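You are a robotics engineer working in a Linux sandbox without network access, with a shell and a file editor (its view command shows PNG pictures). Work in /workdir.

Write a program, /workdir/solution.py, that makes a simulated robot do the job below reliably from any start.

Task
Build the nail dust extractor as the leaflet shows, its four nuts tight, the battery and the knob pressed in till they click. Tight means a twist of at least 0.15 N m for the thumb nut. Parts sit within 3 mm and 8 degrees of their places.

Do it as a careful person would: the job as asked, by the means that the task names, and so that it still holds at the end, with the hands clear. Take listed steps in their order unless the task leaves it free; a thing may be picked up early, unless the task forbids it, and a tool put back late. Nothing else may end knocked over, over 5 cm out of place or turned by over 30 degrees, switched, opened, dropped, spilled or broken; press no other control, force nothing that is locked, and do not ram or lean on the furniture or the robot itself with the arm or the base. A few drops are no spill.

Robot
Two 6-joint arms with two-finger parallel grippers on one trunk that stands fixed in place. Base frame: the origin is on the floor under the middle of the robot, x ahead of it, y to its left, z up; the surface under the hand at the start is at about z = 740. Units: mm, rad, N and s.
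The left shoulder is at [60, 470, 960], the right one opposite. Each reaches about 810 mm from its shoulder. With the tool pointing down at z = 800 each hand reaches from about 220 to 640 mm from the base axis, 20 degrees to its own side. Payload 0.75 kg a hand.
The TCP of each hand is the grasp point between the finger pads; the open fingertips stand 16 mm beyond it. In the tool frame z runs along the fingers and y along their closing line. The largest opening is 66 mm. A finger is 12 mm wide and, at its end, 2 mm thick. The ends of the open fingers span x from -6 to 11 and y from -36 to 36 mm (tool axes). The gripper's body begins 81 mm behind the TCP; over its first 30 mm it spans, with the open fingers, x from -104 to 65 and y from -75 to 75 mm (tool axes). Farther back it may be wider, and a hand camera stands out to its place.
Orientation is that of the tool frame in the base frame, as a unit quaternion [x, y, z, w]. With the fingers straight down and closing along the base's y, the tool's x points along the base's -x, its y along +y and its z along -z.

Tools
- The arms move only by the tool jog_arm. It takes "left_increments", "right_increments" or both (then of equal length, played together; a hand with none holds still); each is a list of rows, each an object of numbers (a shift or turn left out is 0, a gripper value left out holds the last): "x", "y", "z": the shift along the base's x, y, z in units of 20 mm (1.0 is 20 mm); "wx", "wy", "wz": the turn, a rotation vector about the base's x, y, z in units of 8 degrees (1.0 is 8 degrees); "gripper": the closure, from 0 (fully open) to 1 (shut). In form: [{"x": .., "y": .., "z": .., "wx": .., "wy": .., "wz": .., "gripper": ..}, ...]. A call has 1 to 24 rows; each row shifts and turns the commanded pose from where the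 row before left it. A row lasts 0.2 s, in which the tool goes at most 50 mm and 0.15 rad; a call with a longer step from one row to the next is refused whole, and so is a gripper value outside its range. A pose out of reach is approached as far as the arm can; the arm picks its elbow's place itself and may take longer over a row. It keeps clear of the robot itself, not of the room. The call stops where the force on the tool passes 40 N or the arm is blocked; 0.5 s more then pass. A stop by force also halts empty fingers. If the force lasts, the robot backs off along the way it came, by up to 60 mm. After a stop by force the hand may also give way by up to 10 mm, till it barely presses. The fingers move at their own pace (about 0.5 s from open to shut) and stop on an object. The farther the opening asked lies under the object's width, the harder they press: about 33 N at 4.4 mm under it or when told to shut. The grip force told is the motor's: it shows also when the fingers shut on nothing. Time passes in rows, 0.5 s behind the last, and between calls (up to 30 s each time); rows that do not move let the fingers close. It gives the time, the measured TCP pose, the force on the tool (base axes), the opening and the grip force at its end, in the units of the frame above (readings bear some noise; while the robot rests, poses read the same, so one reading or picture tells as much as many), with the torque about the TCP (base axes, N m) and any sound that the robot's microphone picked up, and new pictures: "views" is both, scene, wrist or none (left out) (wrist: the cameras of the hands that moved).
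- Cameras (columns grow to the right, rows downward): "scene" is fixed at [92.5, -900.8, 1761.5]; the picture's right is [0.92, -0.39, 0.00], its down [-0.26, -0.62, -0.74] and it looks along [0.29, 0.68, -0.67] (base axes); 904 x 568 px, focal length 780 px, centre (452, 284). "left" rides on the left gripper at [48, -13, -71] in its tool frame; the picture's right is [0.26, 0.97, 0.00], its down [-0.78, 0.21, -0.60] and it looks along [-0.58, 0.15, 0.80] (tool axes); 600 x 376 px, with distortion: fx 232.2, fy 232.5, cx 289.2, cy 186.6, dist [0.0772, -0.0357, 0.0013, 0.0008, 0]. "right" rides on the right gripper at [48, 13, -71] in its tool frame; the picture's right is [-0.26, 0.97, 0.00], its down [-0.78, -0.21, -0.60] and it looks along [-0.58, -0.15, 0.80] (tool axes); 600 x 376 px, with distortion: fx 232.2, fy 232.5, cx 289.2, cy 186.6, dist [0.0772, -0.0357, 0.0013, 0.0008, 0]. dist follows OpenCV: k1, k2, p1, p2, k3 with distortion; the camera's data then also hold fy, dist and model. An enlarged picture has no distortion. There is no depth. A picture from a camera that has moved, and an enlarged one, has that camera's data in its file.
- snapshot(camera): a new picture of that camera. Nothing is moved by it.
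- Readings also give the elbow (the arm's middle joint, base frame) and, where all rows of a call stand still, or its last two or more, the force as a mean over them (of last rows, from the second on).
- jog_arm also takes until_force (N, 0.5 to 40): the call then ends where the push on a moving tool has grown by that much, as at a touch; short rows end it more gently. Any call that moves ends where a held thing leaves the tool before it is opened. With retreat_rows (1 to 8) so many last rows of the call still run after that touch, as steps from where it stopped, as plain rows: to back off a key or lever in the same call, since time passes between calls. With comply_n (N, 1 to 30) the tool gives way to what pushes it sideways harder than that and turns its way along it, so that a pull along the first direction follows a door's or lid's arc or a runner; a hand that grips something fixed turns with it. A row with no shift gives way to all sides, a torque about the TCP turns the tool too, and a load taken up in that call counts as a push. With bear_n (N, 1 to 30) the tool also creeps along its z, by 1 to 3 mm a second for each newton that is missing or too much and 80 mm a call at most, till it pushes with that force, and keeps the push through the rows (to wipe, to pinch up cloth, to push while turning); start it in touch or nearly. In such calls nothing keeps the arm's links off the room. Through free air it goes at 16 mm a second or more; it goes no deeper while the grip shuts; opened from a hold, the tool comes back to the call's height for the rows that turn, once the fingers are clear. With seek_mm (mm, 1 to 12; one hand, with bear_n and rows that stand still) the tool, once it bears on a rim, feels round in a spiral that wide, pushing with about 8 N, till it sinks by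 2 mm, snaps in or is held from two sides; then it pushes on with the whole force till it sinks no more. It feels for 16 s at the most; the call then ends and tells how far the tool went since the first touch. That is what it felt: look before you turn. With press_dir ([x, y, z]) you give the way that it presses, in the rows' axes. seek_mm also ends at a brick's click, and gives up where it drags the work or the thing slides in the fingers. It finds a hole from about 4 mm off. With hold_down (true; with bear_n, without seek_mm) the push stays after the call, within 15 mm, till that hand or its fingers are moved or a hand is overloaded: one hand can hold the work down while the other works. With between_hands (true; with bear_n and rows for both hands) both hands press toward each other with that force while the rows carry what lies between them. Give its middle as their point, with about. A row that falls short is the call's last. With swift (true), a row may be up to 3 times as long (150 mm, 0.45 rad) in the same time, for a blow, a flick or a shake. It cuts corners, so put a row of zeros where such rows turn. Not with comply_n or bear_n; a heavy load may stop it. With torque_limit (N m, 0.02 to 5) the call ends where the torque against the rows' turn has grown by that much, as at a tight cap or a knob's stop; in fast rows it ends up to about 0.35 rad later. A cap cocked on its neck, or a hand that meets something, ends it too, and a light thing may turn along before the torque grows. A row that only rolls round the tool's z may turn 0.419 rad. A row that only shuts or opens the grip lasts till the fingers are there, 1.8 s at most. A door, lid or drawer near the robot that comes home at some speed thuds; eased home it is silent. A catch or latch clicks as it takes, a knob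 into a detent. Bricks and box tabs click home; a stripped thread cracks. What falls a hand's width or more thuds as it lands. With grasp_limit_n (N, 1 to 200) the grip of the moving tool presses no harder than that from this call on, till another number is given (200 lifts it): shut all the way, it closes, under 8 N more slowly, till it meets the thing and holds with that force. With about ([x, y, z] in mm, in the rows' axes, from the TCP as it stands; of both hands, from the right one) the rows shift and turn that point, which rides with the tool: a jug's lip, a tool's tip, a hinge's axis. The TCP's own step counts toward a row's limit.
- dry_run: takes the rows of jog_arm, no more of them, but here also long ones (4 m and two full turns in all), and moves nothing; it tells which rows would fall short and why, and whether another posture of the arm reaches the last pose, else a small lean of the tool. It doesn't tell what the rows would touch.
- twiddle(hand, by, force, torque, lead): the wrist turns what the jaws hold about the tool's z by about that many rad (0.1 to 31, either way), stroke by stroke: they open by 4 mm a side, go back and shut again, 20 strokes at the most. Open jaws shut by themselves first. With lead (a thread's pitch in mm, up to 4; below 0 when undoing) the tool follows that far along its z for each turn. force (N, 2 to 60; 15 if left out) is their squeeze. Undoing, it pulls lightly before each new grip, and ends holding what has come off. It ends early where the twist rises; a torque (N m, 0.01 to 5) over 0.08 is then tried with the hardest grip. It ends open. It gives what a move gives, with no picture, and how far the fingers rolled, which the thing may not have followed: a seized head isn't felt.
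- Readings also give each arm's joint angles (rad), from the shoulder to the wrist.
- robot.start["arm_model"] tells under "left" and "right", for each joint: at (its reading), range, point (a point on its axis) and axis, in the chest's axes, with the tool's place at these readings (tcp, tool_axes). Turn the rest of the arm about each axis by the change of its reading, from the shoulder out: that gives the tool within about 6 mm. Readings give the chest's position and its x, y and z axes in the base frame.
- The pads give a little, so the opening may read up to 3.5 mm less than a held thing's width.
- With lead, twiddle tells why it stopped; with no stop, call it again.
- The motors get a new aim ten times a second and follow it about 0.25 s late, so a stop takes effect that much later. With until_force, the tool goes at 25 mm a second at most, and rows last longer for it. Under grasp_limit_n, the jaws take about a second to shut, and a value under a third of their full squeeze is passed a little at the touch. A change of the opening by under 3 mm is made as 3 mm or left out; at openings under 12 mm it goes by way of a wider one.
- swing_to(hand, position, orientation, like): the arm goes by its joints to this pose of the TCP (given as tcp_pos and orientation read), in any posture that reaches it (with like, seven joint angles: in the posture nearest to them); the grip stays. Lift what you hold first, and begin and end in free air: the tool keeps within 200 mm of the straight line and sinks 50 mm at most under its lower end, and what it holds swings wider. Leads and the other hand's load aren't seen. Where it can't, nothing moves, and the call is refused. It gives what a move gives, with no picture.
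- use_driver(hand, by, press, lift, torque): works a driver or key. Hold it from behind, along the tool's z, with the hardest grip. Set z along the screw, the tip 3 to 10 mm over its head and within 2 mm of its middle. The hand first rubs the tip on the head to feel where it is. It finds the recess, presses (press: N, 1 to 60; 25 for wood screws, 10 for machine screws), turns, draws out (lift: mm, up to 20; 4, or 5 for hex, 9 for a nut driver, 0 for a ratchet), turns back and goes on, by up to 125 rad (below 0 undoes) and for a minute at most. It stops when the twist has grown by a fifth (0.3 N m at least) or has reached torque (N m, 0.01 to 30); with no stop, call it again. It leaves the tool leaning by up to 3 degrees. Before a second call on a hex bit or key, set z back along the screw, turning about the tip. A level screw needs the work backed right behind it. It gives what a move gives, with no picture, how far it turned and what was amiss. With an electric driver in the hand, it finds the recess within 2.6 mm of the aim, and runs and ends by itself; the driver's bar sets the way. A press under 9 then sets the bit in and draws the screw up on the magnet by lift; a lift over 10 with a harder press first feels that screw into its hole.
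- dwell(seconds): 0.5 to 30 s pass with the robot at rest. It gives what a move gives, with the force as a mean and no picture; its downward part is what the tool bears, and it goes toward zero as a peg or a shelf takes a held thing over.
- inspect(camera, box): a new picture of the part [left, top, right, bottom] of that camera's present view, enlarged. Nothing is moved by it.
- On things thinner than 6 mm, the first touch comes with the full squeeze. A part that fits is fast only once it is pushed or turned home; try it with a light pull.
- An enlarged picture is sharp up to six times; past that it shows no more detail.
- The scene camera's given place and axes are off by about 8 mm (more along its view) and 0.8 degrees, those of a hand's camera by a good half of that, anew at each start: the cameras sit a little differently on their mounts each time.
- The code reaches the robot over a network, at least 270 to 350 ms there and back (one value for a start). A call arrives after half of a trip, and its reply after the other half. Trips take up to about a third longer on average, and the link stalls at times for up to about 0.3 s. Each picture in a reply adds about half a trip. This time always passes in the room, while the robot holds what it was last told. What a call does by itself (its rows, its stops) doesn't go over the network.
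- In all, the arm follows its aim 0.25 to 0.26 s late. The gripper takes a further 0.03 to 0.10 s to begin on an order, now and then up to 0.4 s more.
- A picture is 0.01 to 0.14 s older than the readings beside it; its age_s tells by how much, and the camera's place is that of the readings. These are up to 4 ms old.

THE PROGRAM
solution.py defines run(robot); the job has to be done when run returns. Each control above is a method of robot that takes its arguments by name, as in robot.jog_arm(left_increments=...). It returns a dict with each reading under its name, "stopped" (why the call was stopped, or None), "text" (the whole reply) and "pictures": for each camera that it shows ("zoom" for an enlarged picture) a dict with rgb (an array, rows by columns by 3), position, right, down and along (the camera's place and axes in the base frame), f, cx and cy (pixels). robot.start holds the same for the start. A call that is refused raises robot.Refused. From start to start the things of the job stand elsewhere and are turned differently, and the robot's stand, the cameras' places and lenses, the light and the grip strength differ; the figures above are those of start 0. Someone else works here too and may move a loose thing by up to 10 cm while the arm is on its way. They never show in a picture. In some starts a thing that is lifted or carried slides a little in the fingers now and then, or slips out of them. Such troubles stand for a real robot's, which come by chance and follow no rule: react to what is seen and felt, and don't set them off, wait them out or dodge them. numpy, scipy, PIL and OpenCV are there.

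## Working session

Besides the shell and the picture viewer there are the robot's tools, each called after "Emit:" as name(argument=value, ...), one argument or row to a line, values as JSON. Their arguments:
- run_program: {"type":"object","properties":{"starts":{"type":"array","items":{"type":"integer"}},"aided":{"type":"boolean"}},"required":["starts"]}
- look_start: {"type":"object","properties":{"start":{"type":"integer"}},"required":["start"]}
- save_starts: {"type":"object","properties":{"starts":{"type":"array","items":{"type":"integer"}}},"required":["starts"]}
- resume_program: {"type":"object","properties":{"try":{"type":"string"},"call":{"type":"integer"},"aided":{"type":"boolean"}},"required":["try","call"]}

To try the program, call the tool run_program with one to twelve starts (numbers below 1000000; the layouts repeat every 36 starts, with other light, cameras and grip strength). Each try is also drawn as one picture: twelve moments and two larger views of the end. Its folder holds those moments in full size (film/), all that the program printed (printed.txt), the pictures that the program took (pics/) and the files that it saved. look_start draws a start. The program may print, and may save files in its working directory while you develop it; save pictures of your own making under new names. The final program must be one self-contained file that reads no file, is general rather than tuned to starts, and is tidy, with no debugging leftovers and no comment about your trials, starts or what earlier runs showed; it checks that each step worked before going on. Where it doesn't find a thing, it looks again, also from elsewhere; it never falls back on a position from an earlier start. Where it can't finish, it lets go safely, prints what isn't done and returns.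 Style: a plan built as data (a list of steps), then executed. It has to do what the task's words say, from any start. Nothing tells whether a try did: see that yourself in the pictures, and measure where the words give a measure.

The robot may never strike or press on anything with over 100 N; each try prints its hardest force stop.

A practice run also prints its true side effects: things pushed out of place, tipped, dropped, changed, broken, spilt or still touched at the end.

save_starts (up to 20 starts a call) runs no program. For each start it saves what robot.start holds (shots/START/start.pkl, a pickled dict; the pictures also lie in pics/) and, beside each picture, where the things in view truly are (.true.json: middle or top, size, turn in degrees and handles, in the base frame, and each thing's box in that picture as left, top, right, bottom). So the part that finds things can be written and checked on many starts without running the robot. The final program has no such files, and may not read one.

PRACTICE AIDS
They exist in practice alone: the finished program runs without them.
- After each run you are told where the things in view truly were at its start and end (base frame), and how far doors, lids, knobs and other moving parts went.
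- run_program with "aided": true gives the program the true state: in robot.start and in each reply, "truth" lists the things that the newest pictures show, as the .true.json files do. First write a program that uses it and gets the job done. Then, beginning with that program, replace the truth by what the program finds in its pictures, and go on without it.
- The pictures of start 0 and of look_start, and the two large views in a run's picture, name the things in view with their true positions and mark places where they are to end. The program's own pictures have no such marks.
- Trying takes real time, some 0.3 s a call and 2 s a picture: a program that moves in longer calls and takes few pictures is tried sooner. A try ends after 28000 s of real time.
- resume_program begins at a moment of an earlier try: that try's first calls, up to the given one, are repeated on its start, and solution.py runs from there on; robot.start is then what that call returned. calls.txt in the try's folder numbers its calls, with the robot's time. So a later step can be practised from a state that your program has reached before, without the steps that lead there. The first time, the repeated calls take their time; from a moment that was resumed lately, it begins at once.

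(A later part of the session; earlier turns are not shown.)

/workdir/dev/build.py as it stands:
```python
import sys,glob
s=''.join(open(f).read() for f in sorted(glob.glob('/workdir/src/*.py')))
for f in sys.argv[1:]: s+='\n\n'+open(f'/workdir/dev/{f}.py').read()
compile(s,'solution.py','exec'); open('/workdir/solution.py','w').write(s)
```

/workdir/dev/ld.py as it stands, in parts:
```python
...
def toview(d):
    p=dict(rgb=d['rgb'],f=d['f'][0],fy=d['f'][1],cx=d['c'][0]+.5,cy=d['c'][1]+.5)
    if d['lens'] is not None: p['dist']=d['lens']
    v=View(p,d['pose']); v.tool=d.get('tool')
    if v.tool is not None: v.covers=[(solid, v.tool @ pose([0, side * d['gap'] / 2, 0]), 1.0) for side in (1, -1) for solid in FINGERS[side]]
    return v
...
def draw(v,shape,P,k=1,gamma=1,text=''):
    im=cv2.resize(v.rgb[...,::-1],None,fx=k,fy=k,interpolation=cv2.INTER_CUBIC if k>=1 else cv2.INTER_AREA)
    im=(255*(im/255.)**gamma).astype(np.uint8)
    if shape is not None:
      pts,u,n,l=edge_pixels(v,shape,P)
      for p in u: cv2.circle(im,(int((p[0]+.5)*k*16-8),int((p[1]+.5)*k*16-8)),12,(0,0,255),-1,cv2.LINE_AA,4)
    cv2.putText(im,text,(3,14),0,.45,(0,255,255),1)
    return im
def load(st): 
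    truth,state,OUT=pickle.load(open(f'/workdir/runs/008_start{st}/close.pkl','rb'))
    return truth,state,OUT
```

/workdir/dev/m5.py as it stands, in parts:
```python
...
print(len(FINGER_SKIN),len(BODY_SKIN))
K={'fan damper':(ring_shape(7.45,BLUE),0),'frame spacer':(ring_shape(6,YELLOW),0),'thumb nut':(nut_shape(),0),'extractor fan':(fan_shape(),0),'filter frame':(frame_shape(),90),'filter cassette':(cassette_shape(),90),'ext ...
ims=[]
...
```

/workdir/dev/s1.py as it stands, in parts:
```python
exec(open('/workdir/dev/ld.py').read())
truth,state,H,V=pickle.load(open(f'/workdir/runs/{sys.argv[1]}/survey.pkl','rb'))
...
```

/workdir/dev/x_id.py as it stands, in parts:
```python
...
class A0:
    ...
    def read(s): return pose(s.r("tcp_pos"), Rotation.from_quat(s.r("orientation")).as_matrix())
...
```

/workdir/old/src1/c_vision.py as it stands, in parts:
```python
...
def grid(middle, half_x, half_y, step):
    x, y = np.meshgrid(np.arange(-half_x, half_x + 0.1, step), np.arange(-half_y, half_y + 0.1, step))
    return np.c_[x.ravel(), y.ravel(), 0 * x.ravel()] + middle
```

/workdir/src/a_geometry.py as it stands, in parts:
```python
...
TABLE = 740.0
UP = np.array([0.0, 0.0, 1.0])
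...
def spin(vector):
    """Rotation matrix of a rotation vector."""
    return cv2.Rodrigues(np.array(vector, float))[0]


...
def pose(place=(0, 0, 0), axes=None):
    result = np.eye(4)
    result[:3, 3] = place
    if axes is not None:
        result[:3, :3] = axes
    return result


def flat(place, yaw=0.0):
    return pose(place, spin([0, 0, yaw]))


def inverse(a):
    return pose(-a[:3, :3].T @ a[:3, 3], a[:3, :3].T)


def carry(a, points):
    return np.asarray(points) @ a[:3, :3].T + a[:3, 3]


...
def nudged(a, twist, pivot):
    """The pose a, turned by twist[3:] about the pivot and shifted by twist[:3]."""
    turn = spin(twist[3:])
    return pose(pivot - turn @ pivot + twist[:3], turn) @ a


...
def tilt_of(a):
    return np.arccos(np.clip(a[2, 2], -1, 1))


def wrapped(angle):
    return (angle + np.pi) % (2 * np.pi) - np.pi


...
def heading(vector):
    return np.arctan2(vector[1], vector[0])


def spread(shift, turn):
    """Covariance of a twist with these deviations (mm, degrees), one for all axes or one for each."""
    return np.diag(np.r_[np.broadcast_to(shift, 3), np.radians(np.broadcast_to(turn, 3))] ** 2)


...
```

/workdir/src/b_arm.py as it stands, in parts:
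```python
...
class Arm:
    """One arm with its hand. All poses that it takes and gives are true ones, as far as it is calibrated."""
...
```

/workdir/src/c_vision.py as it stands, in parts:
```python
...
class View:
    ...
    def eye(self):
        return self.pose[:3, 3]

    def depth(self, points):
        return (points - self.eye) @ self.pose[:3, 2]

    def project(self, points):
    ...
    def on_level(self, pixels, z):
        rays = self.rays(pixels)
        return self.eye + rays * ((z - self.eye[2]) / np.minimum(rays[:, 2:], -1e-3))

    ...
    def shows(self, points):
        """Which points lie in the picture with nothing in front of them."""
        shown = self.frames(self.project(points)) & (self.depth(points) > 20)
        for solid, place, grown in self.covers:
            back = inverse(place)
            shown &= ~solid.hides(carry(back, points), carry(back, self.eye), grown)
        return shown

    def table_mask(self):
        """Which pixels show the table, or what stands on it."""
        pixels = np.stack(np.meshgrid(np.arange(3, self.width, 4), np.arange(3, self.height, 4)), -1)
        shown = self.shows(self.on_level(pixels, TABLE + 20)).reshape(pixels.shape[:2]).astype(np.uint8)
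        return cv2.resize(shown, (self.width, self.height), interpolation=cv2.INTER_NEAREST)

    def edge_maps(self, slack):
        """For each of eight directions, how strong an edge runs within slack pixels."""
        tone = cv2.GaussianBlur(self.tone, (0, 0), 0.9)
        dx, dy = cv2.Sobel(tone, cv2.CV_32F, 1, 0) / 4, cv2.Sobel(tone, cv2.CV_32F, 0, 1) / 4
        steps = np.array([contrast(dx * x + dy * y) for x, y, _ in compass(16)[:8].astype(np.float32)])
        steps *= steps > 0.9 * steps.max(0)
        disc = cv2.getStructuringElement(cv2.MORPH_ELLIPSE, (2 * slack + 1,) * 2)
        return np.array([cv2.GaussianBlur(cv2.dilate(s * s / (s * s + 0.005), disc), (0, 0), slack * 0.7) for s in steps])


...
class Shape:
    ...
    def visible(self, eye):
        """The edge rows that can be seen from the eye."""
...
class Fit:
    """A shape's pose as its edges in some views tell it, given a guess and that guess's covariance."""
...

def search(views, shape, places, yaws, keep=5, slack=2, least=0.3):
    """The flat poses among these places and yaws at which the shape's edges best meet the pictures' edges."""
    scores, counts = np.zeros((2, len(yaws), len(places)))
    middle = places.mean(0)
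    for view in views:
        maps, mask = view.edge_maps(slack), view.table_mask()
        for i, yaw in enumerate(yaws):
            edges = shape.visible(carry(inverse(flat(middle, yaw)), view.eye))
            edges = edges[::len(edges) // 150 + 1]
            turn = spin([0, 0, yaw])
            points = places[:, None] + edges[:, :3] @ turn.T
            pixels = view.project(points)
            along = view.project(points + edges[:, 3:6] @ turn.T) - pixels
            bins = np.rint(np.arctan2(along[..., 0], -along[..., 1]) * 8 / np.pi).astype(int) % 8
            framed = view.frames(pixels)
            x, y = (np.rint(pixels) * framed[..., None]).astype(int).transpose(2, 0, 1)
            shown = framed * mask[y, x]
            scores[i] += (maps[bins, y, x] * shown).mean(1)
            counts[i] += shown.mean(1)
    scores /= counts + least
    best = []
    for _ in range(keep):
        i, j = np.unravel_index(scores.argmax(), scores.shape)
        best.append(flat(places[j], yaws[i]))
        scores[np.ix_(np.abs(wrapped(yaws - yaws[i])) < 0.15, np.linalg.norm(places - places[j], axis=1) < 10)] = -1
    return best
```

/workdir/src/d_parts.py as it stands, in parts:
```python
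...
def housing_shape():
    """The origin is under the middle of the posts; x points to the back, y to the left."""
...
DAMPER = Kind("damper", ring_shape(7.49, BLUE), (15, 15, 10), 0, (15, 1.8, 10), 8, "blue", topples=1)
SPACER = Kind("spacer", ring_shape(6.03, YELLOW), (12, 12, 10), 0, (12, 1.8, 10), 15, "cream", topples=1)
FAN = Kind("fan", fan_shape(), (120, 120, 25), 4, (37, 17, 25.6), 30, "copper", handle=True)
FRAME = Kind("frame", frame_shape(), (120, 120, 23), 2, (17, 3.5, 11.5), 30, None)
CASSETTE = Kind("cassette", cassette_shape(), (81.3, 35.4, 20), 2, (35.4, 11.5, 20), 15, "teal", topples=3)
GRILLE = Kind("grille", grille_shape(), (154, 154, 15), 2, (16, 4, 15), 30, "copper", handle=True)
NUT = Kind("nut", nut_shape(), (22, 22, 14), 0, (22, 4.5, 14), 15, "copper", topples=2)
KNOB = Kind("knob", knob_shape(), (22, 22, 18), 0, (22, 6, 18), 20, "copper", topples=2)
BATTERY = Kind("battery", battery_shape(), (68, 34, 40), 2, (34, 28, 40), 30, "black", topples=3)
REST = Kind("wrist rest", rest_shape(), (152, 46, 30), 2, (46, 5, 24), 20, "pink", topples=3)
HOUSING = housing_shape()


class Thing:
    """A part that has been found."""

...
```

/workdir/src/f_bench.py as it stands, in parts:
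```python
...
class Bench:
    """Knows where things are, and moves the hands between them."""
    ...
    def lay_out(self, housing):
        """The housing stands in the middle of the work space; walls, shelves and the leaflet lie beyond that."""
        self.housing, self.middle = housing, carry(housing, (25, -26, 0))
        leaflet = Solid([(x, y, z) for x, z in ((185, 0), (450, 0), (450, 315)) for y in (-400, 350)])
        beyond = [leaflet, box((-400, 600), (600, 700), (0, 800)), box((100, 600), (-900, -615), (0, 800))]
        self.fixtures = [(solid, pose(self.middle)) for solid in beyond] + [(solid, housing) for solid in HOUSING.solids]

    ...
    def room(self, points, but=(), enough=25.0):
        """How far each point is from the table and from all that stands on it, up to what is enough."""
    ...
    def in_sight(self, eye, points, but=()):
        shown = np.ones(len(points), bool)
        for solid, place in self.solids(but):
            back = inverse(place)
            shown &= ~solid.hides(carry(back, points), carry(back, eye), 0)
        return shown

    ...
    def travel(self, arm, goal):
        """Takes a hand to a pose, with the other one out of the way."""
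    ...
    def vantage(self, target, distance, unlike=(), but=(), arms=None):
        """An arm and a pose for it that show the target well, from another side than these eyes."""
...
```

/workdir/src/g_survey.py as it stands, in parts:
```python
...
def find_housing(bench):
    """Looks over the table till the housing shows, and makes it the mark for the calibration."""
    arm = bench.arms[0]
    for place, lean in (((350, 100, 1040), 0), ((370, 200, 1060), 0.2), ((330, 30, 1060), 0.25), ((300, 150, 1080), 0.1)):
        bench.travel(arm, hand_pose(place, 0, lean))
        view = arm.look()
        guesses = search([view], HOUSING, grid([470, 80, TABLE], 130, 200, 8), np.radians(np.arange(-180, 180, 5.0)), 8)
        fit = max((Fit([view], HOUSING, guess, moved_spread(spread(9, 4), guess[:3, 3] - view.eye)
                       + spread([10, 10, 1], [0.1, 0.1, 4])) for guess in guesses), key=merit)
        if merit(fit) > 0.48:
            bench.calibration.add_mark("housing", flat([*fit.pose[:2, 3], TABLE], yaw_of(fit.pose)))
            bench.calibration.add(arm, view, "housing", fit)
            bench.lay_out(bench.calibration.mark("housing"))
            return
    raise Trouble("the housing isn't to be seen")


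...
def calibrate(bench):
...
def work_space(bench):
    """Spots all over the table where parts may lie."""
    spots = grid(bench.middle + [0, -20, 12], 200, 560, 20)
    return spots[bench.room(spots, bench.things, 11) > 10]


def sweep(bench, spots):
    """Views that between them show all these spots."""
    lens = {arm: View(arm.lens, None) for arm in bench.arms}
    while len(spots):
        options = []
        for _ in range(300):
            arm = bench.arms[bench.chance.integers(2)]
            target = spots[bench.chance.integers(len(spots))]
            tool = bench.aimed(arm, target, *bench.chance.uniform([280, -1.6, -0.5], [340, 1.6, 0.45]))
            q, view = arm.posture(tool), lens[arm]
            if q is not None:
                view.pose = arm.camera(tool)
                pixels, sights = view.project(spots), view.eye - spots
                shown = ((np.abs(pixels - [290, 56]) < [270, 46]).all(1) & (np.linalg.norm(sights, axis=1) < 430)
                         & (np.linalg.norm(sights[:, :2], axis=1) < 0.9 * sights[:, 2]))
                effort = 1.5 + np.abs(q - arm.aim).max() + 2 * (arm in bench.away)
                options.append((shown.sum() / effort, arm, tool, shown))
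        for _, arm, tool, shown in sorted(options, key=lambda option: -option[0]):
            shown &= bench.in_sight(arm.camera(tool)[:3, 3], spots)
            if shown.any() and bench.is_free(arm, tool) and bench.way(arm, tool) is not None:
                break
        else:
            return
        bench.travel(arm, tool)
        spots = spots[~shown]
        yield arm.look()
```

View /workdir/out/m1.png

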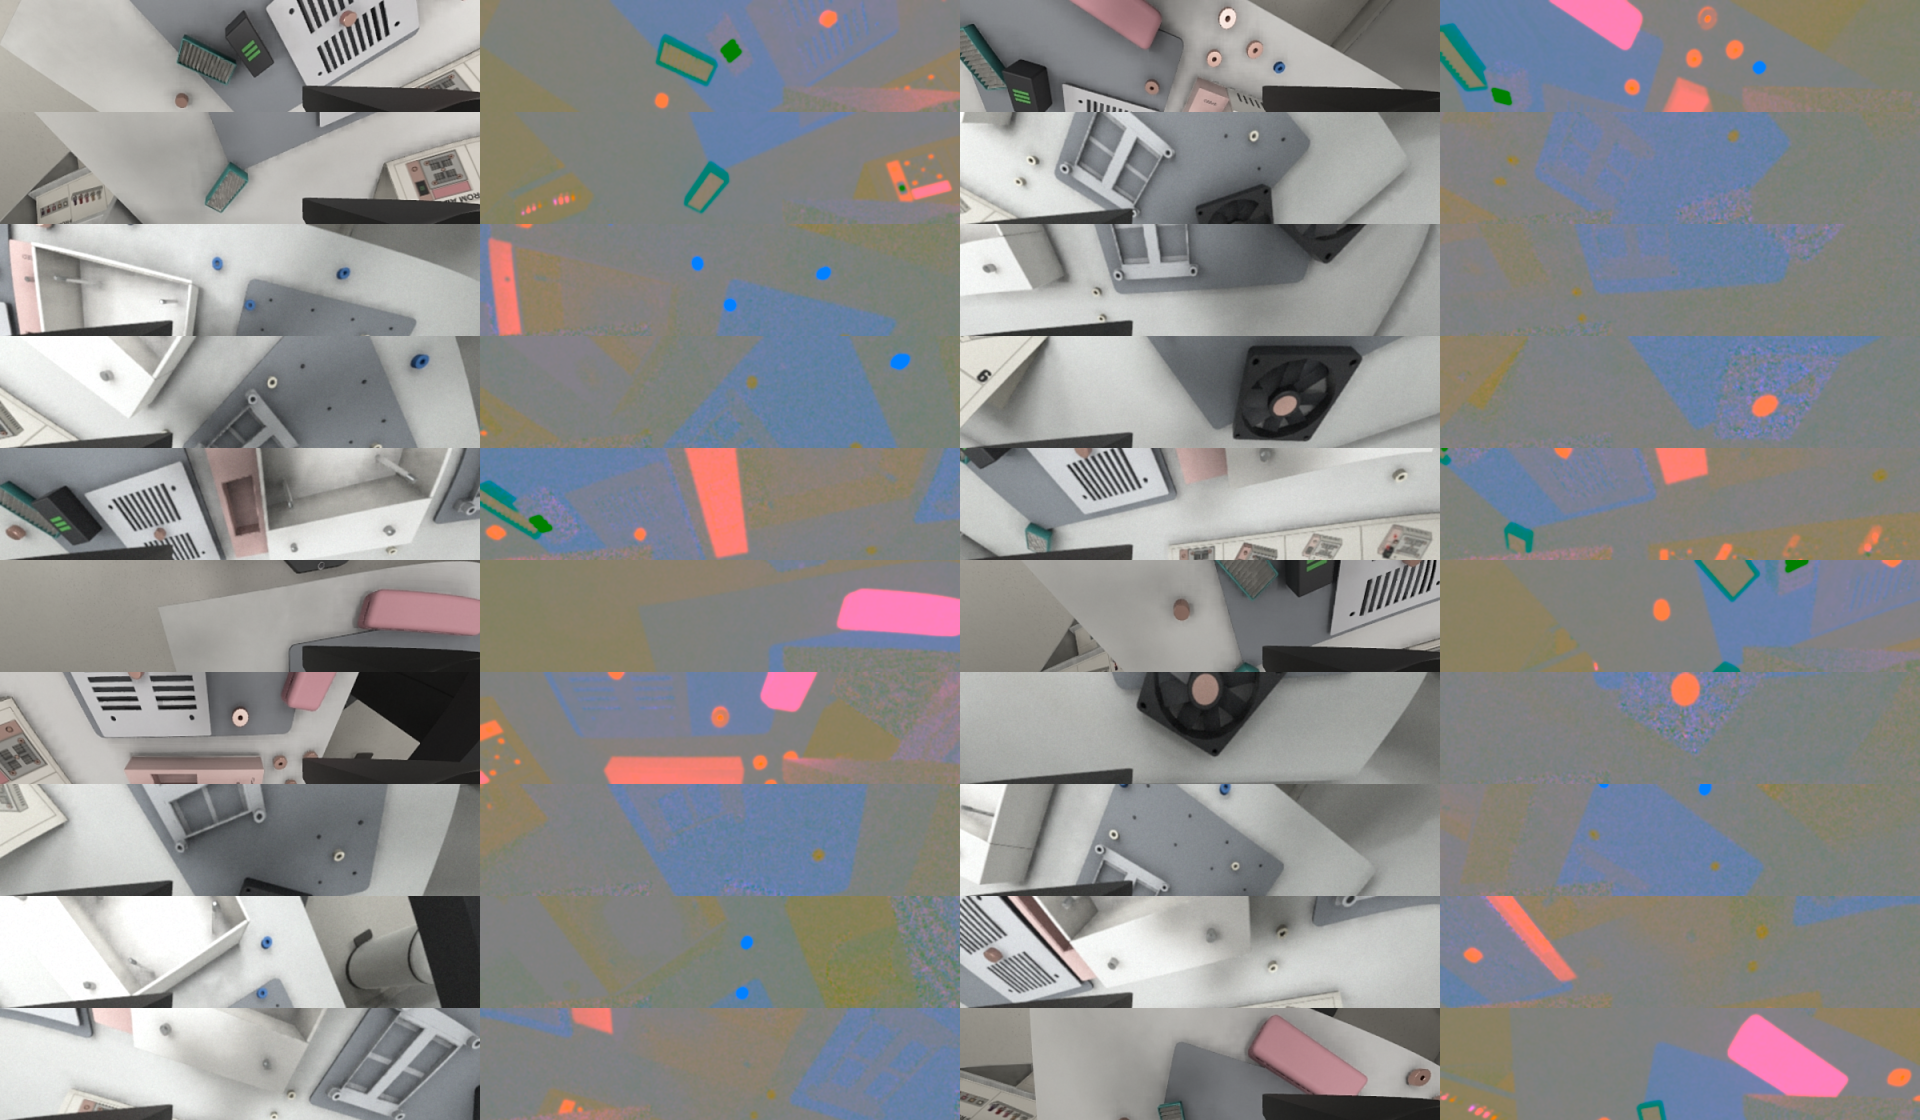

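```bash
cd /workdir && python - <<'E'
s=open('src/c_vision.py').read()
s=s.replace('''    def edge_maps(self, slack):''','''    def patches(self):
        """The colour's name, the middle pixel and the area (square mm) of each coloured patch."""
        tone, table = cv2.GaussianBlur(self.tone, (0, 0), 1.0), self.table_mask() > 0
        light, hues = tone.mean(-1), -np.diff(tone, axis=-1)
        bright = table & (light >= np.percentile(light[table], 60)) & (light < 5.55) & (np.abs(hues).max(-1) < 0.12)
        red, yellow = np.moveaxis(hues - (np.median(hues[bright], 0) if bright.any() else 0), -1, 0)
        dark = light < np.percentile(light[table], 80) - 0.95
        yellower = yellow - cv2.morphologyEx(yellow, cv2.MORPH_OPEN, np.ones((21, 21), np.uint8))
        masks = {"blue": (red < -0.2) & (yellow < -0.19), "teal": (red < -0.2) & (np.abs(yellow) < 0.15),
                 "copper": (red > 0.1) & (yellow > 0.025) & ~dark, "pink": (red > 0.18) & (yellow < 0.01) & ~dark,
                 "cream": (yellower > 0.042) & (yellow > 0.03) & (np.abs(red - 0.02) < 0.05) & ~dark,
                 "black": cv2.morphologyEx(np.uint8(dark), cv2.MORPH_OPEN, np.ones((11, 11), np.uint8)) > 0}
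        for colour, mask in masks.items():
            _, _, sizes, middles = cv2.connectedComponentsWithStats(np.uint8(mask & table))
            for count, middle in zip(sizes[1:, 4], middles[1:]):
                a, b, c = self.on_level(middle + np.array([[0, 0], [1, 0], [0, 1]]), TABLE + 12)
                yield colour, middle, count * np.linalg.norm(np.cross(b - a, c - a))

    def edge_maps(self, slack):''')
s=s.replace('''def search(views, shape, places, yaws, keep=5, slack=2, least=0.3):
    """The flat poses among these places and yaws at which the shape's edges best meet the pictures' edges."""''','''def search(views, shape, places, yaws, keep=5, slack=2, stance=np.eye(4)):
    """The poses among these places and yaws at which the shape's edges best meet the pictures' edges, with scores."""''')
s=s.replace('''            edges = shape.visible(carry(inverse(flat(middle, yaw)), view.eye))
            edges = edges[::len(edges) // 150 + 1]
            turn = spin([0, 0, yaw])
            points = places[:, None] + edges[:, :3] @ turn.T
            pixels = view.project(points)
            along = view.project(points + edges[:, 3:6] @ turn.T) - pixels''','''            turned = flat((0, 0, 0), yaw) @ stance
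            edges = shape.visible(carry(inverse(turned), view.eye - middle))
            edges = edges[::len(edges) // 120 + 1]
            points = places[:, None] + carry(turned, edges[:, :3])
            pixels = view.project(points)
            along = view.project(points + edges[:, 3:6] @ turned[:3, :3].T) - pixels''')
s=s.replace('scores /= counts + least','scores /= counts + 0.3')
s=s.replace('''        best.append(flat(places[j], yaws[i]))
        scores[np.ix_(np.abs(wrapped(yaws - yaws[i])) < 0.15, np.linalg.norm(places - places[j], axis=1) < 10)] = -1''','''        best.append((scores[i, j], flat(places[j], yaws[i]) @ stance))
        near = np.linalg.norm(places - places[j], axis=1) < 3 * shape.step
        scores[np.ix_(np.abs(wrapped(yaws - yaws[i])) < 0.2, near)] = -1''')
open('src/c_vision.py','w').write(s)
s=open('src/g_survey.py').read()
s=s.replace("+ spread([10, 10, 1], [0.1, 0.1, 4])) for guess in guesses)","+ spread([10, 10, 1], [0.1, 0.1, 4])) for _, guess in guesses)")
open('src/g_survey.py','w').write(s)
E
cat > dev/s2.py <<'E'
exec(open('/workdir/dev/ld.py').read())
import time
class FakeRobot: start=pickle.load(open('/workdir/shots/0/start.pkl','rb'))
for run in sys.argv[1:]:
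    truth,state,H,V=pickle.load(open(f'/workdir/runs/{run}/survey.pkl','rb'))
    b=Bench(FakeRobot); b.lay_out(H); C=[]; t0=time.time()
    for d in V:
        v=toview(d)
        for col,px,area in v.patches():
            p=v.on_level(px,752)[0]
            if area>25 and (np.abs(p-b.middle-[0,-20,0])[:2]<[215,575]).all() and b.in_sight(v.eye,p[None])[0] and np.linalg.norm(p-v.eye)<480:
                for c in C:
                    if c[0]==col and np.linalg.norm(c[1]-p)<(14 if col in('blue','cream','copper') else 50): c[2].append(int(area)); break
                else: C.append([col,p,[int(area)]])
    print(run,time.time()-t0)
    for c in sorted(C,key=lambda c:c[0]):
        t=min(truth,key=lambda t:np.linalg.norm(np.array(t['centre'][:2])-c[1][:2]))
        print('  ',c[0],c[1][:2].round(),c[2],t['name'],int(np.linalg.norm(np.array(t['centre'][:2])-c[1][:2])))
    t0=time.time(); S=[]
    for d in V:
        v=toview(d); pl=grid(b.middle+[0,-20,8],200,560,8); pl=pl[v.shows(pl)&(np.linalg.norm(pl-v.eye,axis=1)<430)]
        if len(pl): S+=search([v],FRAME.shape,pl,np.radians(np.arange(0,180,7.5)),1,3)
    print(time.time()-t0,[(round(s,2),P[:2,3].round().tolist()) for s,P in sorted(S,key=lambda s:-s[0])[:8]],[t['centre'] for t in truth if t['name']=='filter frame'])
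E
python dev/s2.py 010_start0 010_start13
```

```text
010_start0 1.349700689315796
   black [ 511. -199.] [1245, 845, 4672, 4922, 363, 514, 1719, 592, 4825] filter cassette 53
   black [523. 622.] [14663, 5116, 15054, 9375, 14482, 12941, 18213, 10694, 15242] extractor fan 15
   black [584. 632.] [2688, 390] extractor fan 47
   black [461. 619.] [1325] extractor fan 76
   black [528.  67.] [175] extractor housing 89
   black [537. 442.] [904, 474] filter frame 44
   black [ 297. -105.] [99] wrist rest 58
   black [ 559. -170.] [812] filter cassette 102
   black [554. 124.] [472] extractor housing 52
   blue [343. 162.] [222, 229, 139] fan damper 3
   blue [366. 287.] [145, 167, 180, 156] fan damper 5
   blue [335. 471.] [198, 224, 156, 143, 199, 182] fan damper 6
   blue [408. 347.] [191, 26, 197, 130, 282, 197, 233] fan damper 7
   copper [575. -52.] [223, 124, 81, 227] extractor grille 17
   copper [ 523. -325.] [523, 521, 476, 357] filter cassette 81
   copper [314.  45.] [27, 41, 99, 530] fan damper 119
   copper [336. 110.] [426, 485, 397] fan damper 52
   copper [369.  61.] [397, 42, 466, 436] fan damper 102
   copper [449. -12.] [345, 221, 433, 388] thumb nut 7
   copper [532. 636.] [798, 773, 763, 770, 796, 782, 825] extractor fan 17
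   copper [573. -68.] [258, 149, 307, 272] extractor grille 7
   copper [532. 651.] [791] extractor fan 31
   copper [441. -24.] [386, 374, 433] thumb nut 7
   copper [322.  58.] [175] fan damper 106
   cream [415. 548.] [114, 147, 163, 152, 105, 110] frame spacer 10
   cream [636. 311.] [133, 122, 129, 98, 133, 90, 199, 156] frame spacer 10
   cream [678. 304.] [146, 150, 120, 172, 165, 125, 106, 143, 119, 115, 188] frame spacer 11
   cream [478. 366.] [143, 116, 75, 76, 123, 156, 65, 147] frame spacer 7
   pink [566. -57.] [29] extractor grille 10
   pink [371. -66.] [3166, 7770, 2125, 7396, 2727, 8734, 7574] wrist rest 43
   teal [ 486. -233.] [692, 351, 1390, 928, 93, 620, 241, 102, 878] filter cassette 17
   teal [ 674. -268.] [1422, 1227, 2019, 1064, 1643] filter cassette 24
   teal [ 532. -262.] [365, 30, 260, 123] filter cassette 39
15.694138288497925 [(np.float64(0.69), [556.0, 413.0]), (np.float64(0.68), [556.0, 413.0]), (np.float64(0.68), [556.0, 413.0]), (np.float64(0.67), [556.0, 413.0]), (np.float64(0.64), [556.0, 413.0]), (np.float64(0.64), [556.0, 413.0]), (np.float64(0.64), [556.0, 413.0]), (np.float64(0.61), [556.0, 405.0])] [[563.0, 406.0, 759.0]]
010_start13 1.1327297687530518
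   black [ 409. -161.] [683, 2627, 1721, 1694, 1933] wrist rest 103
   black [ 329. -194.] [49] wrist rest 60
   black [517. 525.] [4376, 13956, 16111, 16474, 2260, 15099, 5416, 60] extractor fan 42
   black [590. 567.] [1205, 3103, 349] extractor fan 60
   black [513. 576.] [12189, 12590] extractor fan 19
   black [247. 115.] [40] thumb nut 21
   black [523. 640.] [558] extractor fan 73
   black [512. 341.] [1027] filter frame 66
   black [484. 157.] [236] extractor housing 49
   black [470. 103.] [356, 691] extractor housing 97
   blue [267. 347.] [171] fan damper 0
   blue [288. 673.] [214, 189, 224, 210] fan damper 6
   blue [308. 294.] [167, 181] fan damper 0
   blue [341. 655.] [207, 175, 211, 203] fan damper 5
   copper [ 509. -198.] [203, 359, 351, 378, 368] filter cassette 53
   copper [555. -13.] [190, 196, 253, 216, 313, 150, 235] extractor grille 13
   copper [ 608. -318.] [502, 530, 424, 517, 228, 516] filter cassette 94
   copper [266.  99.] [472, 178, 82, 36] thumb nut 2
   copper [427.  -0.] [400, 25, 146, 330, 355, 73, 78] extractor grille 124
   copper [282. 261.] [92, 28] fan damper 41
   copper [543. 564.] [78, 798, 764, 798] extractor fan 13
   copper [530. 576.] [758] extractor fan 10
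   copper [554. -35.] [246, 209, 209, 141, 220] extractor grille 10
   copper [536. 592.] [700] extractor fan 26
   copper [422. -14.] [54] extractor grille 127
   copper [526. 560.] [571] extractor fan 7
   cream [293. 140.] [143, 136, 127, 59] frame spacer 6
   cream [310. 543.] [139, 98, 127] frame spacer 2
   cream [385. 384.] [94, 103, 138, 63, 123] frame spacer 1
   cream [396. 639.] [132, 126, 121, 61, 132] frame spacer 6
   pink [300. -85.] [3317, 6175, 7864, 571] wrist rest 53
   pink [ 300. -138.] [8470, 6467, 2828] wrist rest 7
   pink [ 294. -207.] [70] wrist rest 71
   teal [ 515. -229.] [219, 220, 844, 1061, 970, 153, 49] filter cassette 33
   teal [ 603. -225.] [933, 509, 731, 412, 899, 37, 854, 675] filter cassette 15
   teal [ 455. -239.] [205] filter cassette 32
14.314420461654663 [(np.float64(0.68), [484.0, 404.0]), (np.float64(0.63), [484.0, 404.0]), (np.float64(0.62), [484.0, 404.0]), (np.float64(0.62), [484.0, 404.0]), (np.float64(0.61), [484.0, 404.0]), (np.float64(0.57), [524.0, 564.0]), (np.float64(0.54), [548.0, -28.0]), (np.float64(0.53), [548.0, -20.0])] [[487.0, 402.0, 759.0]]
```

```bash
cd /workdir && python - <<'E'
import json,glob
for st in range(36):
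    T={}
    for f in glob.glob(f'/workdir/shots/{st}/pics/*.true.json'):
        for t in json.load(open(f))['things']: T[(t['name'],tuple(t['centre']))]=t
    print(st,len(T),[(t['name'][-7:],t['tilt'],t['centre'][2]) for t in T.values() if t['tilt']],[ (t['name'],t['size'],t['centre']) for t in T.values() if 'knob' in t['name'] or 'batt' in t['name']])
E
```

```text
0 16 [('assette', 7, 755.0), ('st rest', 9, 761.0)] []
1 16 [('assette', 10, 757.0), ('st rest', 9, 760.0)] []
2 16 [('tor fan', 5, 760.0), ('assette', 8, 756.0)] []
3 16 [('tor fan', 4, 758.0)] []
4 16 [('assette', 10, 757.0)] []
5 16 [(' spacer', 180, 745.0)] []
6 16 [] []
7 16 [(' damper', 90, 747.0), ('assette', 6, 755.0)] []
8 16 [('tor fan', 5, 759.0), ('assette', 7, 756.0), ('assette', 7, 756.0)] []
9 16 [('tor fan', 6, 759.0)] []
10 16 [('tor fan', 5, 758.0), ('assette', 7, 755.0)] []
11 16 [('st rest', 4, 761.0)] []
12 16 [] []
13 16 [('assette', 17, 755.0), ('assette', 7, 755.0)] []
14 16 [('st rest', 5, 762.0)] []
15 16 [('tor fan', 5, 760.0)] []
16 16 [('assette', 9, 757.0)] []
17 16 [(' damper', 90, 747.0), ('assette', 10, 757.0), ('st rest', 4, 760.0)] []
18 16 [('assette', 7, 755.0)] []
19 16 [('tor fan', 6, 760.0), ('st rest', 6, 763.0)] []
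20 16 [('tor fan', 6, 759.0), ('assette', 8, 756.0), ('st rest', 6, 761.0)] []
21 16 [('assette', 7, 755.0)] []
22 16 [('tor fan', 4, 757.0)] []
23 16 [(' damper', 90, 747.0), ('assette', 10, 758.0)] []
24 16 [] []
25 16 [('st rest', 12, 761.0)] []
26 16 [] []
27 16 [] []
28 16 [('tor fan', 5, 759.0)] []
29 16 [('st rest', 4, 761.0)] []
30 16 [] []
31 16 [] []
32 16 [(' damper', 90, 747.0), (' spacer', 90, 746.0), ('tor fan', 4, 757.0)] []
33 16 [('assette', 7, 755.0)] []
34 16 [(' damper', 90, 747.0), ('tor fan', 6, 760.0), ('assette', 6, 755.0)] []
35 16 [(' damper', 90, 747.0), ('st rest', 15, 761.0)] []
```

```bash
cd /workdir && python - <<'E'
s=open('src/d_parts.py').read()
s=s.replace('(37, 17, 25.6), 30, "copper", handle=True)','(37, 17, 25.6), 30, "black", handle=True)')
s=s.replace('(16, 4, 15), 30, "copper", handle=True)','(16, 4, 15), 30, None, handle=True)')
s=s.replace('''HOUSING = housing_shape()
''','''HOUSING = housing_shape()
KIT = {REST: 1, CASSETTE: 2, FAN: 1, BATTERY: 1, GRILLE: 1, FRAME: 1, NUT: 4, KNOB: 1, DAMPER: 4, SPACER: 4}
PATCH_AREAS = {"blue": (60, 500), "cream": (50, 350), "copper": (70, 1000), "teal": (300, 5000),
               "pink": (1500, 15000), "black": (1200, 25000)}
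''')
open('src/d_parts.py','w').write(s)
E
cat > src/h_finder.py <<'E'


def around(middle, half):
    return np.array([middle + half * np.array([x, y, 0]) for x in (-1, 1) for y in (-1, 1)])


def stride_of(views, kind, place):
    """The size in pixels of the smallest detail worth fitting."""
    scale = min(view.focal[0] / view.depth(place[:3, 3]) for view in views)
    return float(np.clip(scale * kind.shape.step / 3.5, 1, 2.5))


def evidence(fit, kind):
    """Grows with the length of the edges that the pictures bear out, and shrinks with that of the others."""
    return (fit.support - 0.45 * fit.count) * kind.shape.step


def refit(views, kind, guess, doubt, blurs=Fit.NEAR):
    return Fit(views, kind.shape, guess, doubt, blurs, stride=stride_of(views, kind, guess))


class Finder:
    """Finds the parts on the table."""
    GOOD = 0.55

    def __init__(self, bench):
        self.bench = bench

    def missing(self, kind):
        return KIT[kind] - sum(thing.kind is kind for thing in self.bench.things)

    def unexplained(self, eye, spots):
        bench = self.bench
        inside = (np.abs(spots - bench.middle - [0, -20, 0])[:, :2] < [230, 600]).all(1)
        return inside & bench.in_sight(eye, spots) & (bench.room(spots, enough=5) > 3)

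    def colour_clues(self, views, colour):
        clues = []
        for view in views:
            for name, pixel, area in view.patches():
                spot = view.on_level(pixel, TABLE + 12)
                if name == colour and PATCH_AREAS[name][0] < area < PATCH_AREAS[name][1]:
                    clues.append((area * min(1, (380 / np.linalg.norm(spot - view.eye)) ** 6), view.eye, spot[0]))
        spots, weights = np.reshape([clue[2] for clue in clues], (-1, 3)), np.array([clue[0] for clue in clues])
        for _, eye, spot in clues:
            near = np.linalg.norm(spots - spot, axis=1) < 0.4 * np.sqrt(PATCH_AREAS[colour][1])
            yield weights[near].sum(), eye, weights[near] @ spots[near] / weights[near].sum()

    def edge_clues(self, views, kind):
        for view in views:
            spots = grid(self.bench.middle + [0, -20, 10], 200, 560, 9)
            spots = spots[view.shows(spots) & (np.linalg.norm(spots - view.eye, axis=1) < 400)]
            spots = spots[self.bench.room(spots + 5 * UP, enough=15) > 14] if len(spots) else spots
            if len(spots):
                score, place = search([view], kind.shape, spots, np.radians(np.arange(0, 180, 10)), 1, 3)[0]
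                yield score, view.eye, place[:3, 3]

    def guesses(self, view, spot, kind, reach):
        """Fits of a kind of part in each of the ways that it may lie near the spot."""
        places = grid([*spot[:2], TABLE + 5], reach, reach, kind.shape.step * 1.5)
        doubt = spread([3, 3, 5], 1.5 if kind.radius < 15 else 6)
        for i, stance in enumerate(kind.stances):
            span = 2 * np.pi / (kind.turns if kind.turns and i in (0, 2) else 1)
            yaws = np.arange(0, span, 0.13 if kind.radius > 15 else 0.26) if kind.turns or i == 1 else np.zeros(1)
            for _, guess in search([view], kind.shape, places, yaws, 3, 3, stance):
                yield refit([view], kind, guess, doubt + spread(0, [0, 0, 8]), Fit.WIDE), kind

    def examine(self, spot, kinds, height=12):
        """Looks at a spot from two sides; gives the part of these kinds that lies there, if any."""
        radius = max(kind.radius for kind in kinds)
        reach, views = 10 + 0.45 * radius, []
        arm, tool = self.bench.vantage(spot, 165 + 1.9 * radius)
        self.bench.travel(arm, tool)
        views.append(arm.zoom(around(spot, radius + reach + 8)))
        rivals = [rival for kind in kinds for rival in self.guesses(views[0], spot, kind, reach)]
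        rivals = sorted((rival for rival in rivals if rival[0].quality > 0.4), key=lambda rival: -evidence(*rival))[:6]
        if not rivals:
            return None
        spot = carry(rivals[0][0].pose, rivals[0][1].middle)
        arm, tool = self.bench.vantage(spot, 165 + 1.9 * rivals[0][1].radius, [views[0].eye], arms=[arm])
        self.bench.travel(arm, tool)
        views.append(arm.zoom(around(spot, rivals[0][1].radius + 22)))
        fit, kind = max(((self.settled(views, kind, fit.pose), kind) for fit, kind in rivals), key=lambda rival: evidence(*rival))
        return Thing(kind, fit.pose, fit.covariance) if fit.quality > self.GOOD else None

    def settled(self, views, kind, guess):
        """The fit to several views; a level one, unless a tilted one is clearly better."""
        fit = refit(views, kind, guess, spread([4, 4, 6], 8), Fit.WIDE)
        middle, upright = carry(fit.pose, kind.middle), fit.pose[:3, np.abs(fit.pose[2, :3]).argmax()]
        if not kind.turns and abs(fit.pose[2, 2]) < 0.7:
            axis = fit.pose[:3, 2]
            level = flat(middle, heading(axis)) @ pose(axes=kind.stances[1][:3, :3]) @ pose(-kind.middle)
        else:
            level = nudged(fit.pose, np.r_[0, 0, 0, np.cross(upright * np.sign(upright[2]), UP)], middle)
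        level = refit(views, kind, level, spread(3, [0.05, 0.05, 5]))
        return level if level.support > 0.96 * fit.support else fit

    def gather(self, views):
        """Follows up what these views show of the missing parts."""
        for kind in KIT:
            if not self.missing(kind):
                continue
            clues = self.colour_clues(views, kind.colour) if kind.colour else self.edge_clues(views, kind)
            tried = []
            for _, eye, spot in sorted(clues, key=lambda clue: -clue[0]):
                fresh = all(np.linalg.norm(spot - other) > 8 + 0.4 * kind.radius for other in tried)
                if self.missing(kind) and len(tried) < KIT[kind] + 6 and fresh and self.unexplained(eye, spot[None])[0]:
                    tried.append(spot)
                    self.follow_up(spot, kind)

    def follow_up(self, spot, kind):
        kinds = [other for other in KIT if other is kind or kind.colour and other.colour == kind.colour and self.missing(other)]
        try:
            thing = self.examine(spot, kinds)
        except Stopped:
            raise
        except Trouble:
            return
        if thing and self.bench.room(thing.middle[None]).min() > 2:
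            self.bench.things.append(thing)

    def survey(self, near=None):
        """Searches till all the parts are known, first near a place if one is given."""
        for attempt in range(4):
            if not any(self.missing(kind) for kind in KIT):
                return
            spots = work_space(self.bench)
            if near is not None and attempt == 0:
                spots = spots[np.linalg.norm((spots - near)[:, :2], axis=1) < 140]
            self.gather(list(sweep(self.bench, spots)))
E
cat > dev/x_survey.py <<'E'
import pickle,time
np.set_printoptions(suppress=True,precision=1,linewidth=200)
def keep(v,gap=66): return dict(rgb=v.rgb,pose=v.pose,f=v.focal,c=v.centre,lens=v.lens,tool=v.tool,gap=gap)
EX=[]; LOG=open('log.txt','w')
_zoom=Arm.zoom
def zoom(self,*a,**k):
    v=_zoom(self,*a,**k)
    if EX: EX[-1]['views'].append(keep(v))
    return v
Arm.zoom=zoom
_ex=Finder.examine
def examine(self,spot,kinds):
    EX.append(dict(spot=spot,kinds=[k.name for k in kinds],views=[],result=None))
    try: t=_ex(self,spot,kinds)
    except Trouble as e: print('  trouble',e,file=LOG); raise
    if t: EX[-1]['result']=(t.kind.name,t.pose)
    print(kinds[0].name,spot.round(),t and (t.kind.name,t.pose[:3,3],round(np.degrees(tilt_of(t.pose)))),file=LOG,flush=True)
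    return t
Finder.examine=examine
def run(robot):
    b=Bench(robot); calibrate(b); cal=b.calibration; f=Finder(b)
    V=list(sweep(b,work_space(b)))
    try: f.gather(V)
    finally: pickle.dump((robot.start.get('truth'),cal.state,b.housing,[keep(v) for v in V],EX),open('survey.pkl','wb'))
    print(len(V),len(EX),'missing',{k.name:f.missing(k) for k in KIT if f.missing(k)},'cpu',round(time.process_time()))
E
python - <<'E'
s=open('/workdir/src/g_survey.py').read()
s=s.replace("    while len(spots):\n        options = []\n        for _ in range(300):","    least = len(spots) // 50\n    while len(spots) > least:\n        options = []\n        for _ in range(600):")
s=s.replace('"""Views that between them show all these spots."""','"""Views that between them show these spots, but for stray ones."""')
open('/workdir/src/g_survey.py','w').write(s)
E
python dev/build.py x_survey
```

```text
(no output)
```

Emit:
run_program(
  starts=[13,32],
  aided=true,
)

```text
start 13: the program ran to its end; ended at 487 s after 199 calls; force stops 0; side effects: none; picture: runs/011_start13/film.png
truly, at the start (base frame, mm): extractor housing middle [460.0, 200.0, 784.0], turned -90.0 degrees; fan damper middle [343.0, 660.0, 745.0], turned -19.0 degrees; frame spacer middle [400.0, 644.0, 745.0], turned -99.0 degrees; fan damper middle [308.0, 294.0, 745.0], turned 78.0 degrees; frame spacer middle [385.0, 386.0, 753.0], turned 143.0 degrees; fan damper middle [289.0, 679.0, 745.0], turned -30.0 degrees; frame spacer middle [312.0, 543.0, 753.0], turned -71.0 degrees; fan damper middle [266.0, 348.0, 745.0], turned -136.0 degrees; frame spacer middle [291.0, 146.0, 745.0], turned 172.0 degrees; extractor fan middle [530.0, 566.0, 760.0], turned 54.0 degrees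; filter frame middle [487.0, 402.0, 759.0], turned -89.0 degrees; filter cassette middle [486.0, -246.0, 755.0], turned 90.0 degrees; filter cassette middle [619.0, -225.0, 755.0], turned 76.0 degrees; extractor grille middle [549.0, -25.0, 763.0], turned 171.0 degrees; wrist rest middle [308.0, -137.0, 763.0], turned 90.0 degrees; thumb nut middle [264.0, 101.0, 747.0], turned 149.0 degrees
truly, at the end (base frame, mm): extractor housing middle [460.0, 200.0, 784.0], turned -90.0 degrees; fan damper middle [343.0, 660.0, 745.0], turned -19.0 degrees; frame spacer middle [400.0, 644.0, 745.0], turned -99.0 degrees; fan damper middle [308.0, 294.0, 745.0], turned 78.0 degrees; frame spacer middle [385.0, 386.0, 753.0], turned 143.0 degrees; fan damper middle [289.0, 679.0, 745.0], turned -30.0 degrees; frame spacer middle [312.0, 543.0, 753.0], turned -71.0 degrees; fan damper middle [266.0, 348.0, 745.0], turned -136.0 degrees; frame spacer middle [291.0, 146.0, 745.0], turned 172.0 degrees; extractor fan middle [530.0, 566.0, 760.0], turned 54.0 degrees; filter frame middle [487.0, 402.0, 759.0], turned -89.0 degrees; filter cassette middle [486.0, -246.0, 755.0], turned 90.0 degrees; filter cassette middle [619.0, -225.0, 755.0], turned 76.0 degrees; extractor grille middle [549.0, -25.0, 763.0], turned 171.0 degrees; wrist rest middle [308.0, -137.0, 763.0], turned 90.0 degrees; thumb nut middle [264.0, 101.0, 747.0], turned 149.0 degrees
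19 20 missing {'nut': 1, 'spacer': 3} cpu 51

start 32: the program ran to its end; ended at 478 s after 203 calls; force stops 0; side effects: none; picture: runs/011_start32/film.png
truly, at the start (base frame, mm): extractor housing middle [460.0, 50.0, 784.0], turned -90.0 degrees; fan damper middle [603.0, 474.0, 747.0], turned 101.0 degrees; frame spacer middle [287.0, 299.0, 745.0], turned -18.0 degrees; fan damper middle [290.0, 162.0, 745.0], turned 86.0 degrees; frame spacer middle [336.0, 323.0, 746.0], turned -76.0 degrees; fan damper middle [277.0, 214.0, 745.0], turned 152.0 degrees; frame spacer middle [458.0, 447.0, 753.0], turned -173.0 degrees; fan damper middle [263.0, -103.0, 745.0], turned -179.0 degrees; frame spacer middle [283.0, 370.0, 745.0], turned -98.0 degrees; extractor fan middle [411.0, 525.0, 757.0], turned -166.0 degrees; filter frame middle [553.0, 325.0, 759.0], turned 69.0 degrees; filter cassette middle [439.0, -497.0, 750.0], turned 104.0 degrees; filter cassette middle [592.0, -365.0, 758.0], turned -116.0 degrees; extractor grille middle [502.0, -173.0, 763.0], turned -90.0 degrees; wrist rest middle [344.0, -302.0, 763.0], turned -87.0 degrees; thumb nut middle [274.0, 102.0, 747.0], turned 121.0 degrees
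truly, at the end (base frame, mm): extractor housing middle [460.0, 50.0, 784.0], turned -90.0 degrees; fan damper middle [603.0, 474.0, 747.0], turned 101.0 degrees; frame spacer middle [287.0, 299.0, 745.0], turned -18.0 degrees; fan damper middle [290.0, 162.0, 745.0], turned 86.0 degrees; frame spacer middle [336.0, 323.0, 746.0], turned -76.0 degrees; fan damper middle [277.0, 214.0, 745.0], turned 152.0 degrees; frame spacer middle [458.0, 447.0, 753.0], turned -173.0 degrees; fan damper middle [263.0, -103.0, 745.0], turned -179.0 degrees; frame spacer middle [283.0, 370.0, 745.0], turned -98.0 degrees; extractor fan middle [411.0, 525.0, 757.0], turned -166.0 degrees; filter frame middle [553.0, 325.0, 759.0], turned 69.0 degrees; filter cassette middle [439.0, -497.0, 750.0], turned 104.0 degrees; filter cassette middle [592.0, -365.0, 758.0], turned -116.0 degrees; extractor grille middle [502.0, -173.0, 763.0], turned -90.0 degrees; wrist rest middle [344.0, -302.0, 763.0], turned -87.0 degrees; thumb nut middle [313.0, -10.0, 747.0], turned 130.0 degrees
23 21 missing {'spacer': 3} cpu 54
```

```bash
cd /workdir; cat runs/011_start13/log.txt runs/011_start32/log.txt
```

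```text
wrist rest [ 306. -147.  752.] ('wrist rest', array([ 310.6, -138. ,  747.1]), 0)
cassette [ 605. -224.  752.] ('cassette', array([ 619.3, -223.8,  747.5]), 6)
cassette [ 475. -237.  752.] ('cassette', array([ 487.2, -242.1,  747.4]), 18)
fan [530. 572. 752.] ('fan', array([528.1, 565.4, 750.1]), 0)
battery [ 424. -145.  752.] ('battery', array([ 424. , -126.1,  767.2]), 94)
grille [548. -20. 750.] ('grille', array([550.3, -24.4, 757.6]), 0)
frame [485. 403. 750.] ('frame', array([485.7, 402.3, 749. ]), 0)
nut [ 508. -197.  752.] ('nut', array([ 505. , -197.3,  749.5]), 0)
nut [427.  -0. 752.] ('nut', array([424.9,  -2.6, 749.5]), 0)
nut [ 608. -319.  752.] ('knob', array([ 609.5, -319.2,  758.6]), 180)
  trouble there is no free way for the right hand
nut [267. 100. 752.] ('nut', array([265.6, 100.4, 740.1]), 0)
damper [308. 293. 752.] ('damper', array([308.7, 293. , 739.9]), 2)
damper [340. 657. 752.] ('damper', array([341.3, 659.6, 741.4]), 0)
damper [288. 675. 752.] ('damper', array([287.4, 677.9, 741.6]), 0)
damper [266. 349. 752.] ('damper', array([266.2, 347.2, 740.1]), 0)
spacer [384. 385. 752.] None
spacer [396. 641. 752.] None
spacer [294. 141. 752.] None
spacer [311. 542. 752.] ('spacer', array([311. , 542.2, 750. ]), 0)
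wrist rest [ 341. -298.  752.] ('wrist rest', array([ 343.5, -301.3,  770.1]), 180)
cassette [ 579. -361.  752.] ('cassette', array([ 591.2, -363.5,  751.6]), 0)
cassette [ 428. -489.  752.] ('cassette', array([ 439.2, -495.3,  743.1]), 0)
fan [404. 527. 752.] ('fan', array([407.5, 525.3, 743.4]), 4)
battery [ 452. -299.  752.] ('battery', array([ 443.6, -288.1,  750.7]), 0)
grille [ 501. -179.  749.] ('grille', array([ 500.5, -172.1,  757.9]), 0)
frame [546. 325. 749.] ('frame', array([550.2, 326.5, 746.8]), 0)
nut [ 279. -208.  752.] ('knob', array([ 279.1, -210.8,  755.4]), 180)
nut [313. -13. 752.] ('nut', array([311.8, -10.5, 739.7]), 0)
nut [ 433. -347.  752.] ('nut', array([ 430.9, -346.4,  749.2]), 0)
nut [293.  41. 752.] ('nut', array([291.5,  43.9, 739.7]), 0)
nut [274.  96. 752.] ('nut', array([273.1, 101.6, 739.2]), 0)
damper [597. 473. 752.] ('damper', array([594.9, 474.6, 746.6]), 93)
damper [ 263. -100.  752.] ('damper', array([ 261.9, -103.8,  741. ]), 0)
damper [276. 214. 752.] ('damper', array([274.8, 214. , 739.9]), 0)
damper [287. 161. 752.] ('damper', array([287.2, 161.3, 739.4]), 0)
spacer [454. 448. 752.] ('spacer', array([454.2, 448. , 747.3]), 0)
spacer [335. 321. 752.] None
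spacer [285. 296. 752.] None
spacer [278. 370. 752.] None
  trouble no hand can look at 581, -559
```

```bash
cd /workdir && cat > dev/s3.py <<'E'
exec(open('/workdir/dev/ld.py').read())
KN={k.name:k for k in KIT}; ims=[]
for run in sys.argv[2:]:
    truth,state,H,V,EX=pickle.load(open(f'/workdir/runs/{run}/survey.pkl','rb'))
    for e in EX:
        nm=e['result'][0] if e['result'] else e['kinds'][0]
        if nm in sys.argv[1].split(','):
            for d in e['views']:
                v=toview(d); ims.append(draw(v,e['result'] and KN[nm].shape,e['result'] and e['result'][1],.62,text=nm))
tile(ims[:25],5,'out/m1.png')
E
python dev/s3.py "knob,spacer,wrist rest" 011_start13 011_start32
```

```text
(no output)
```

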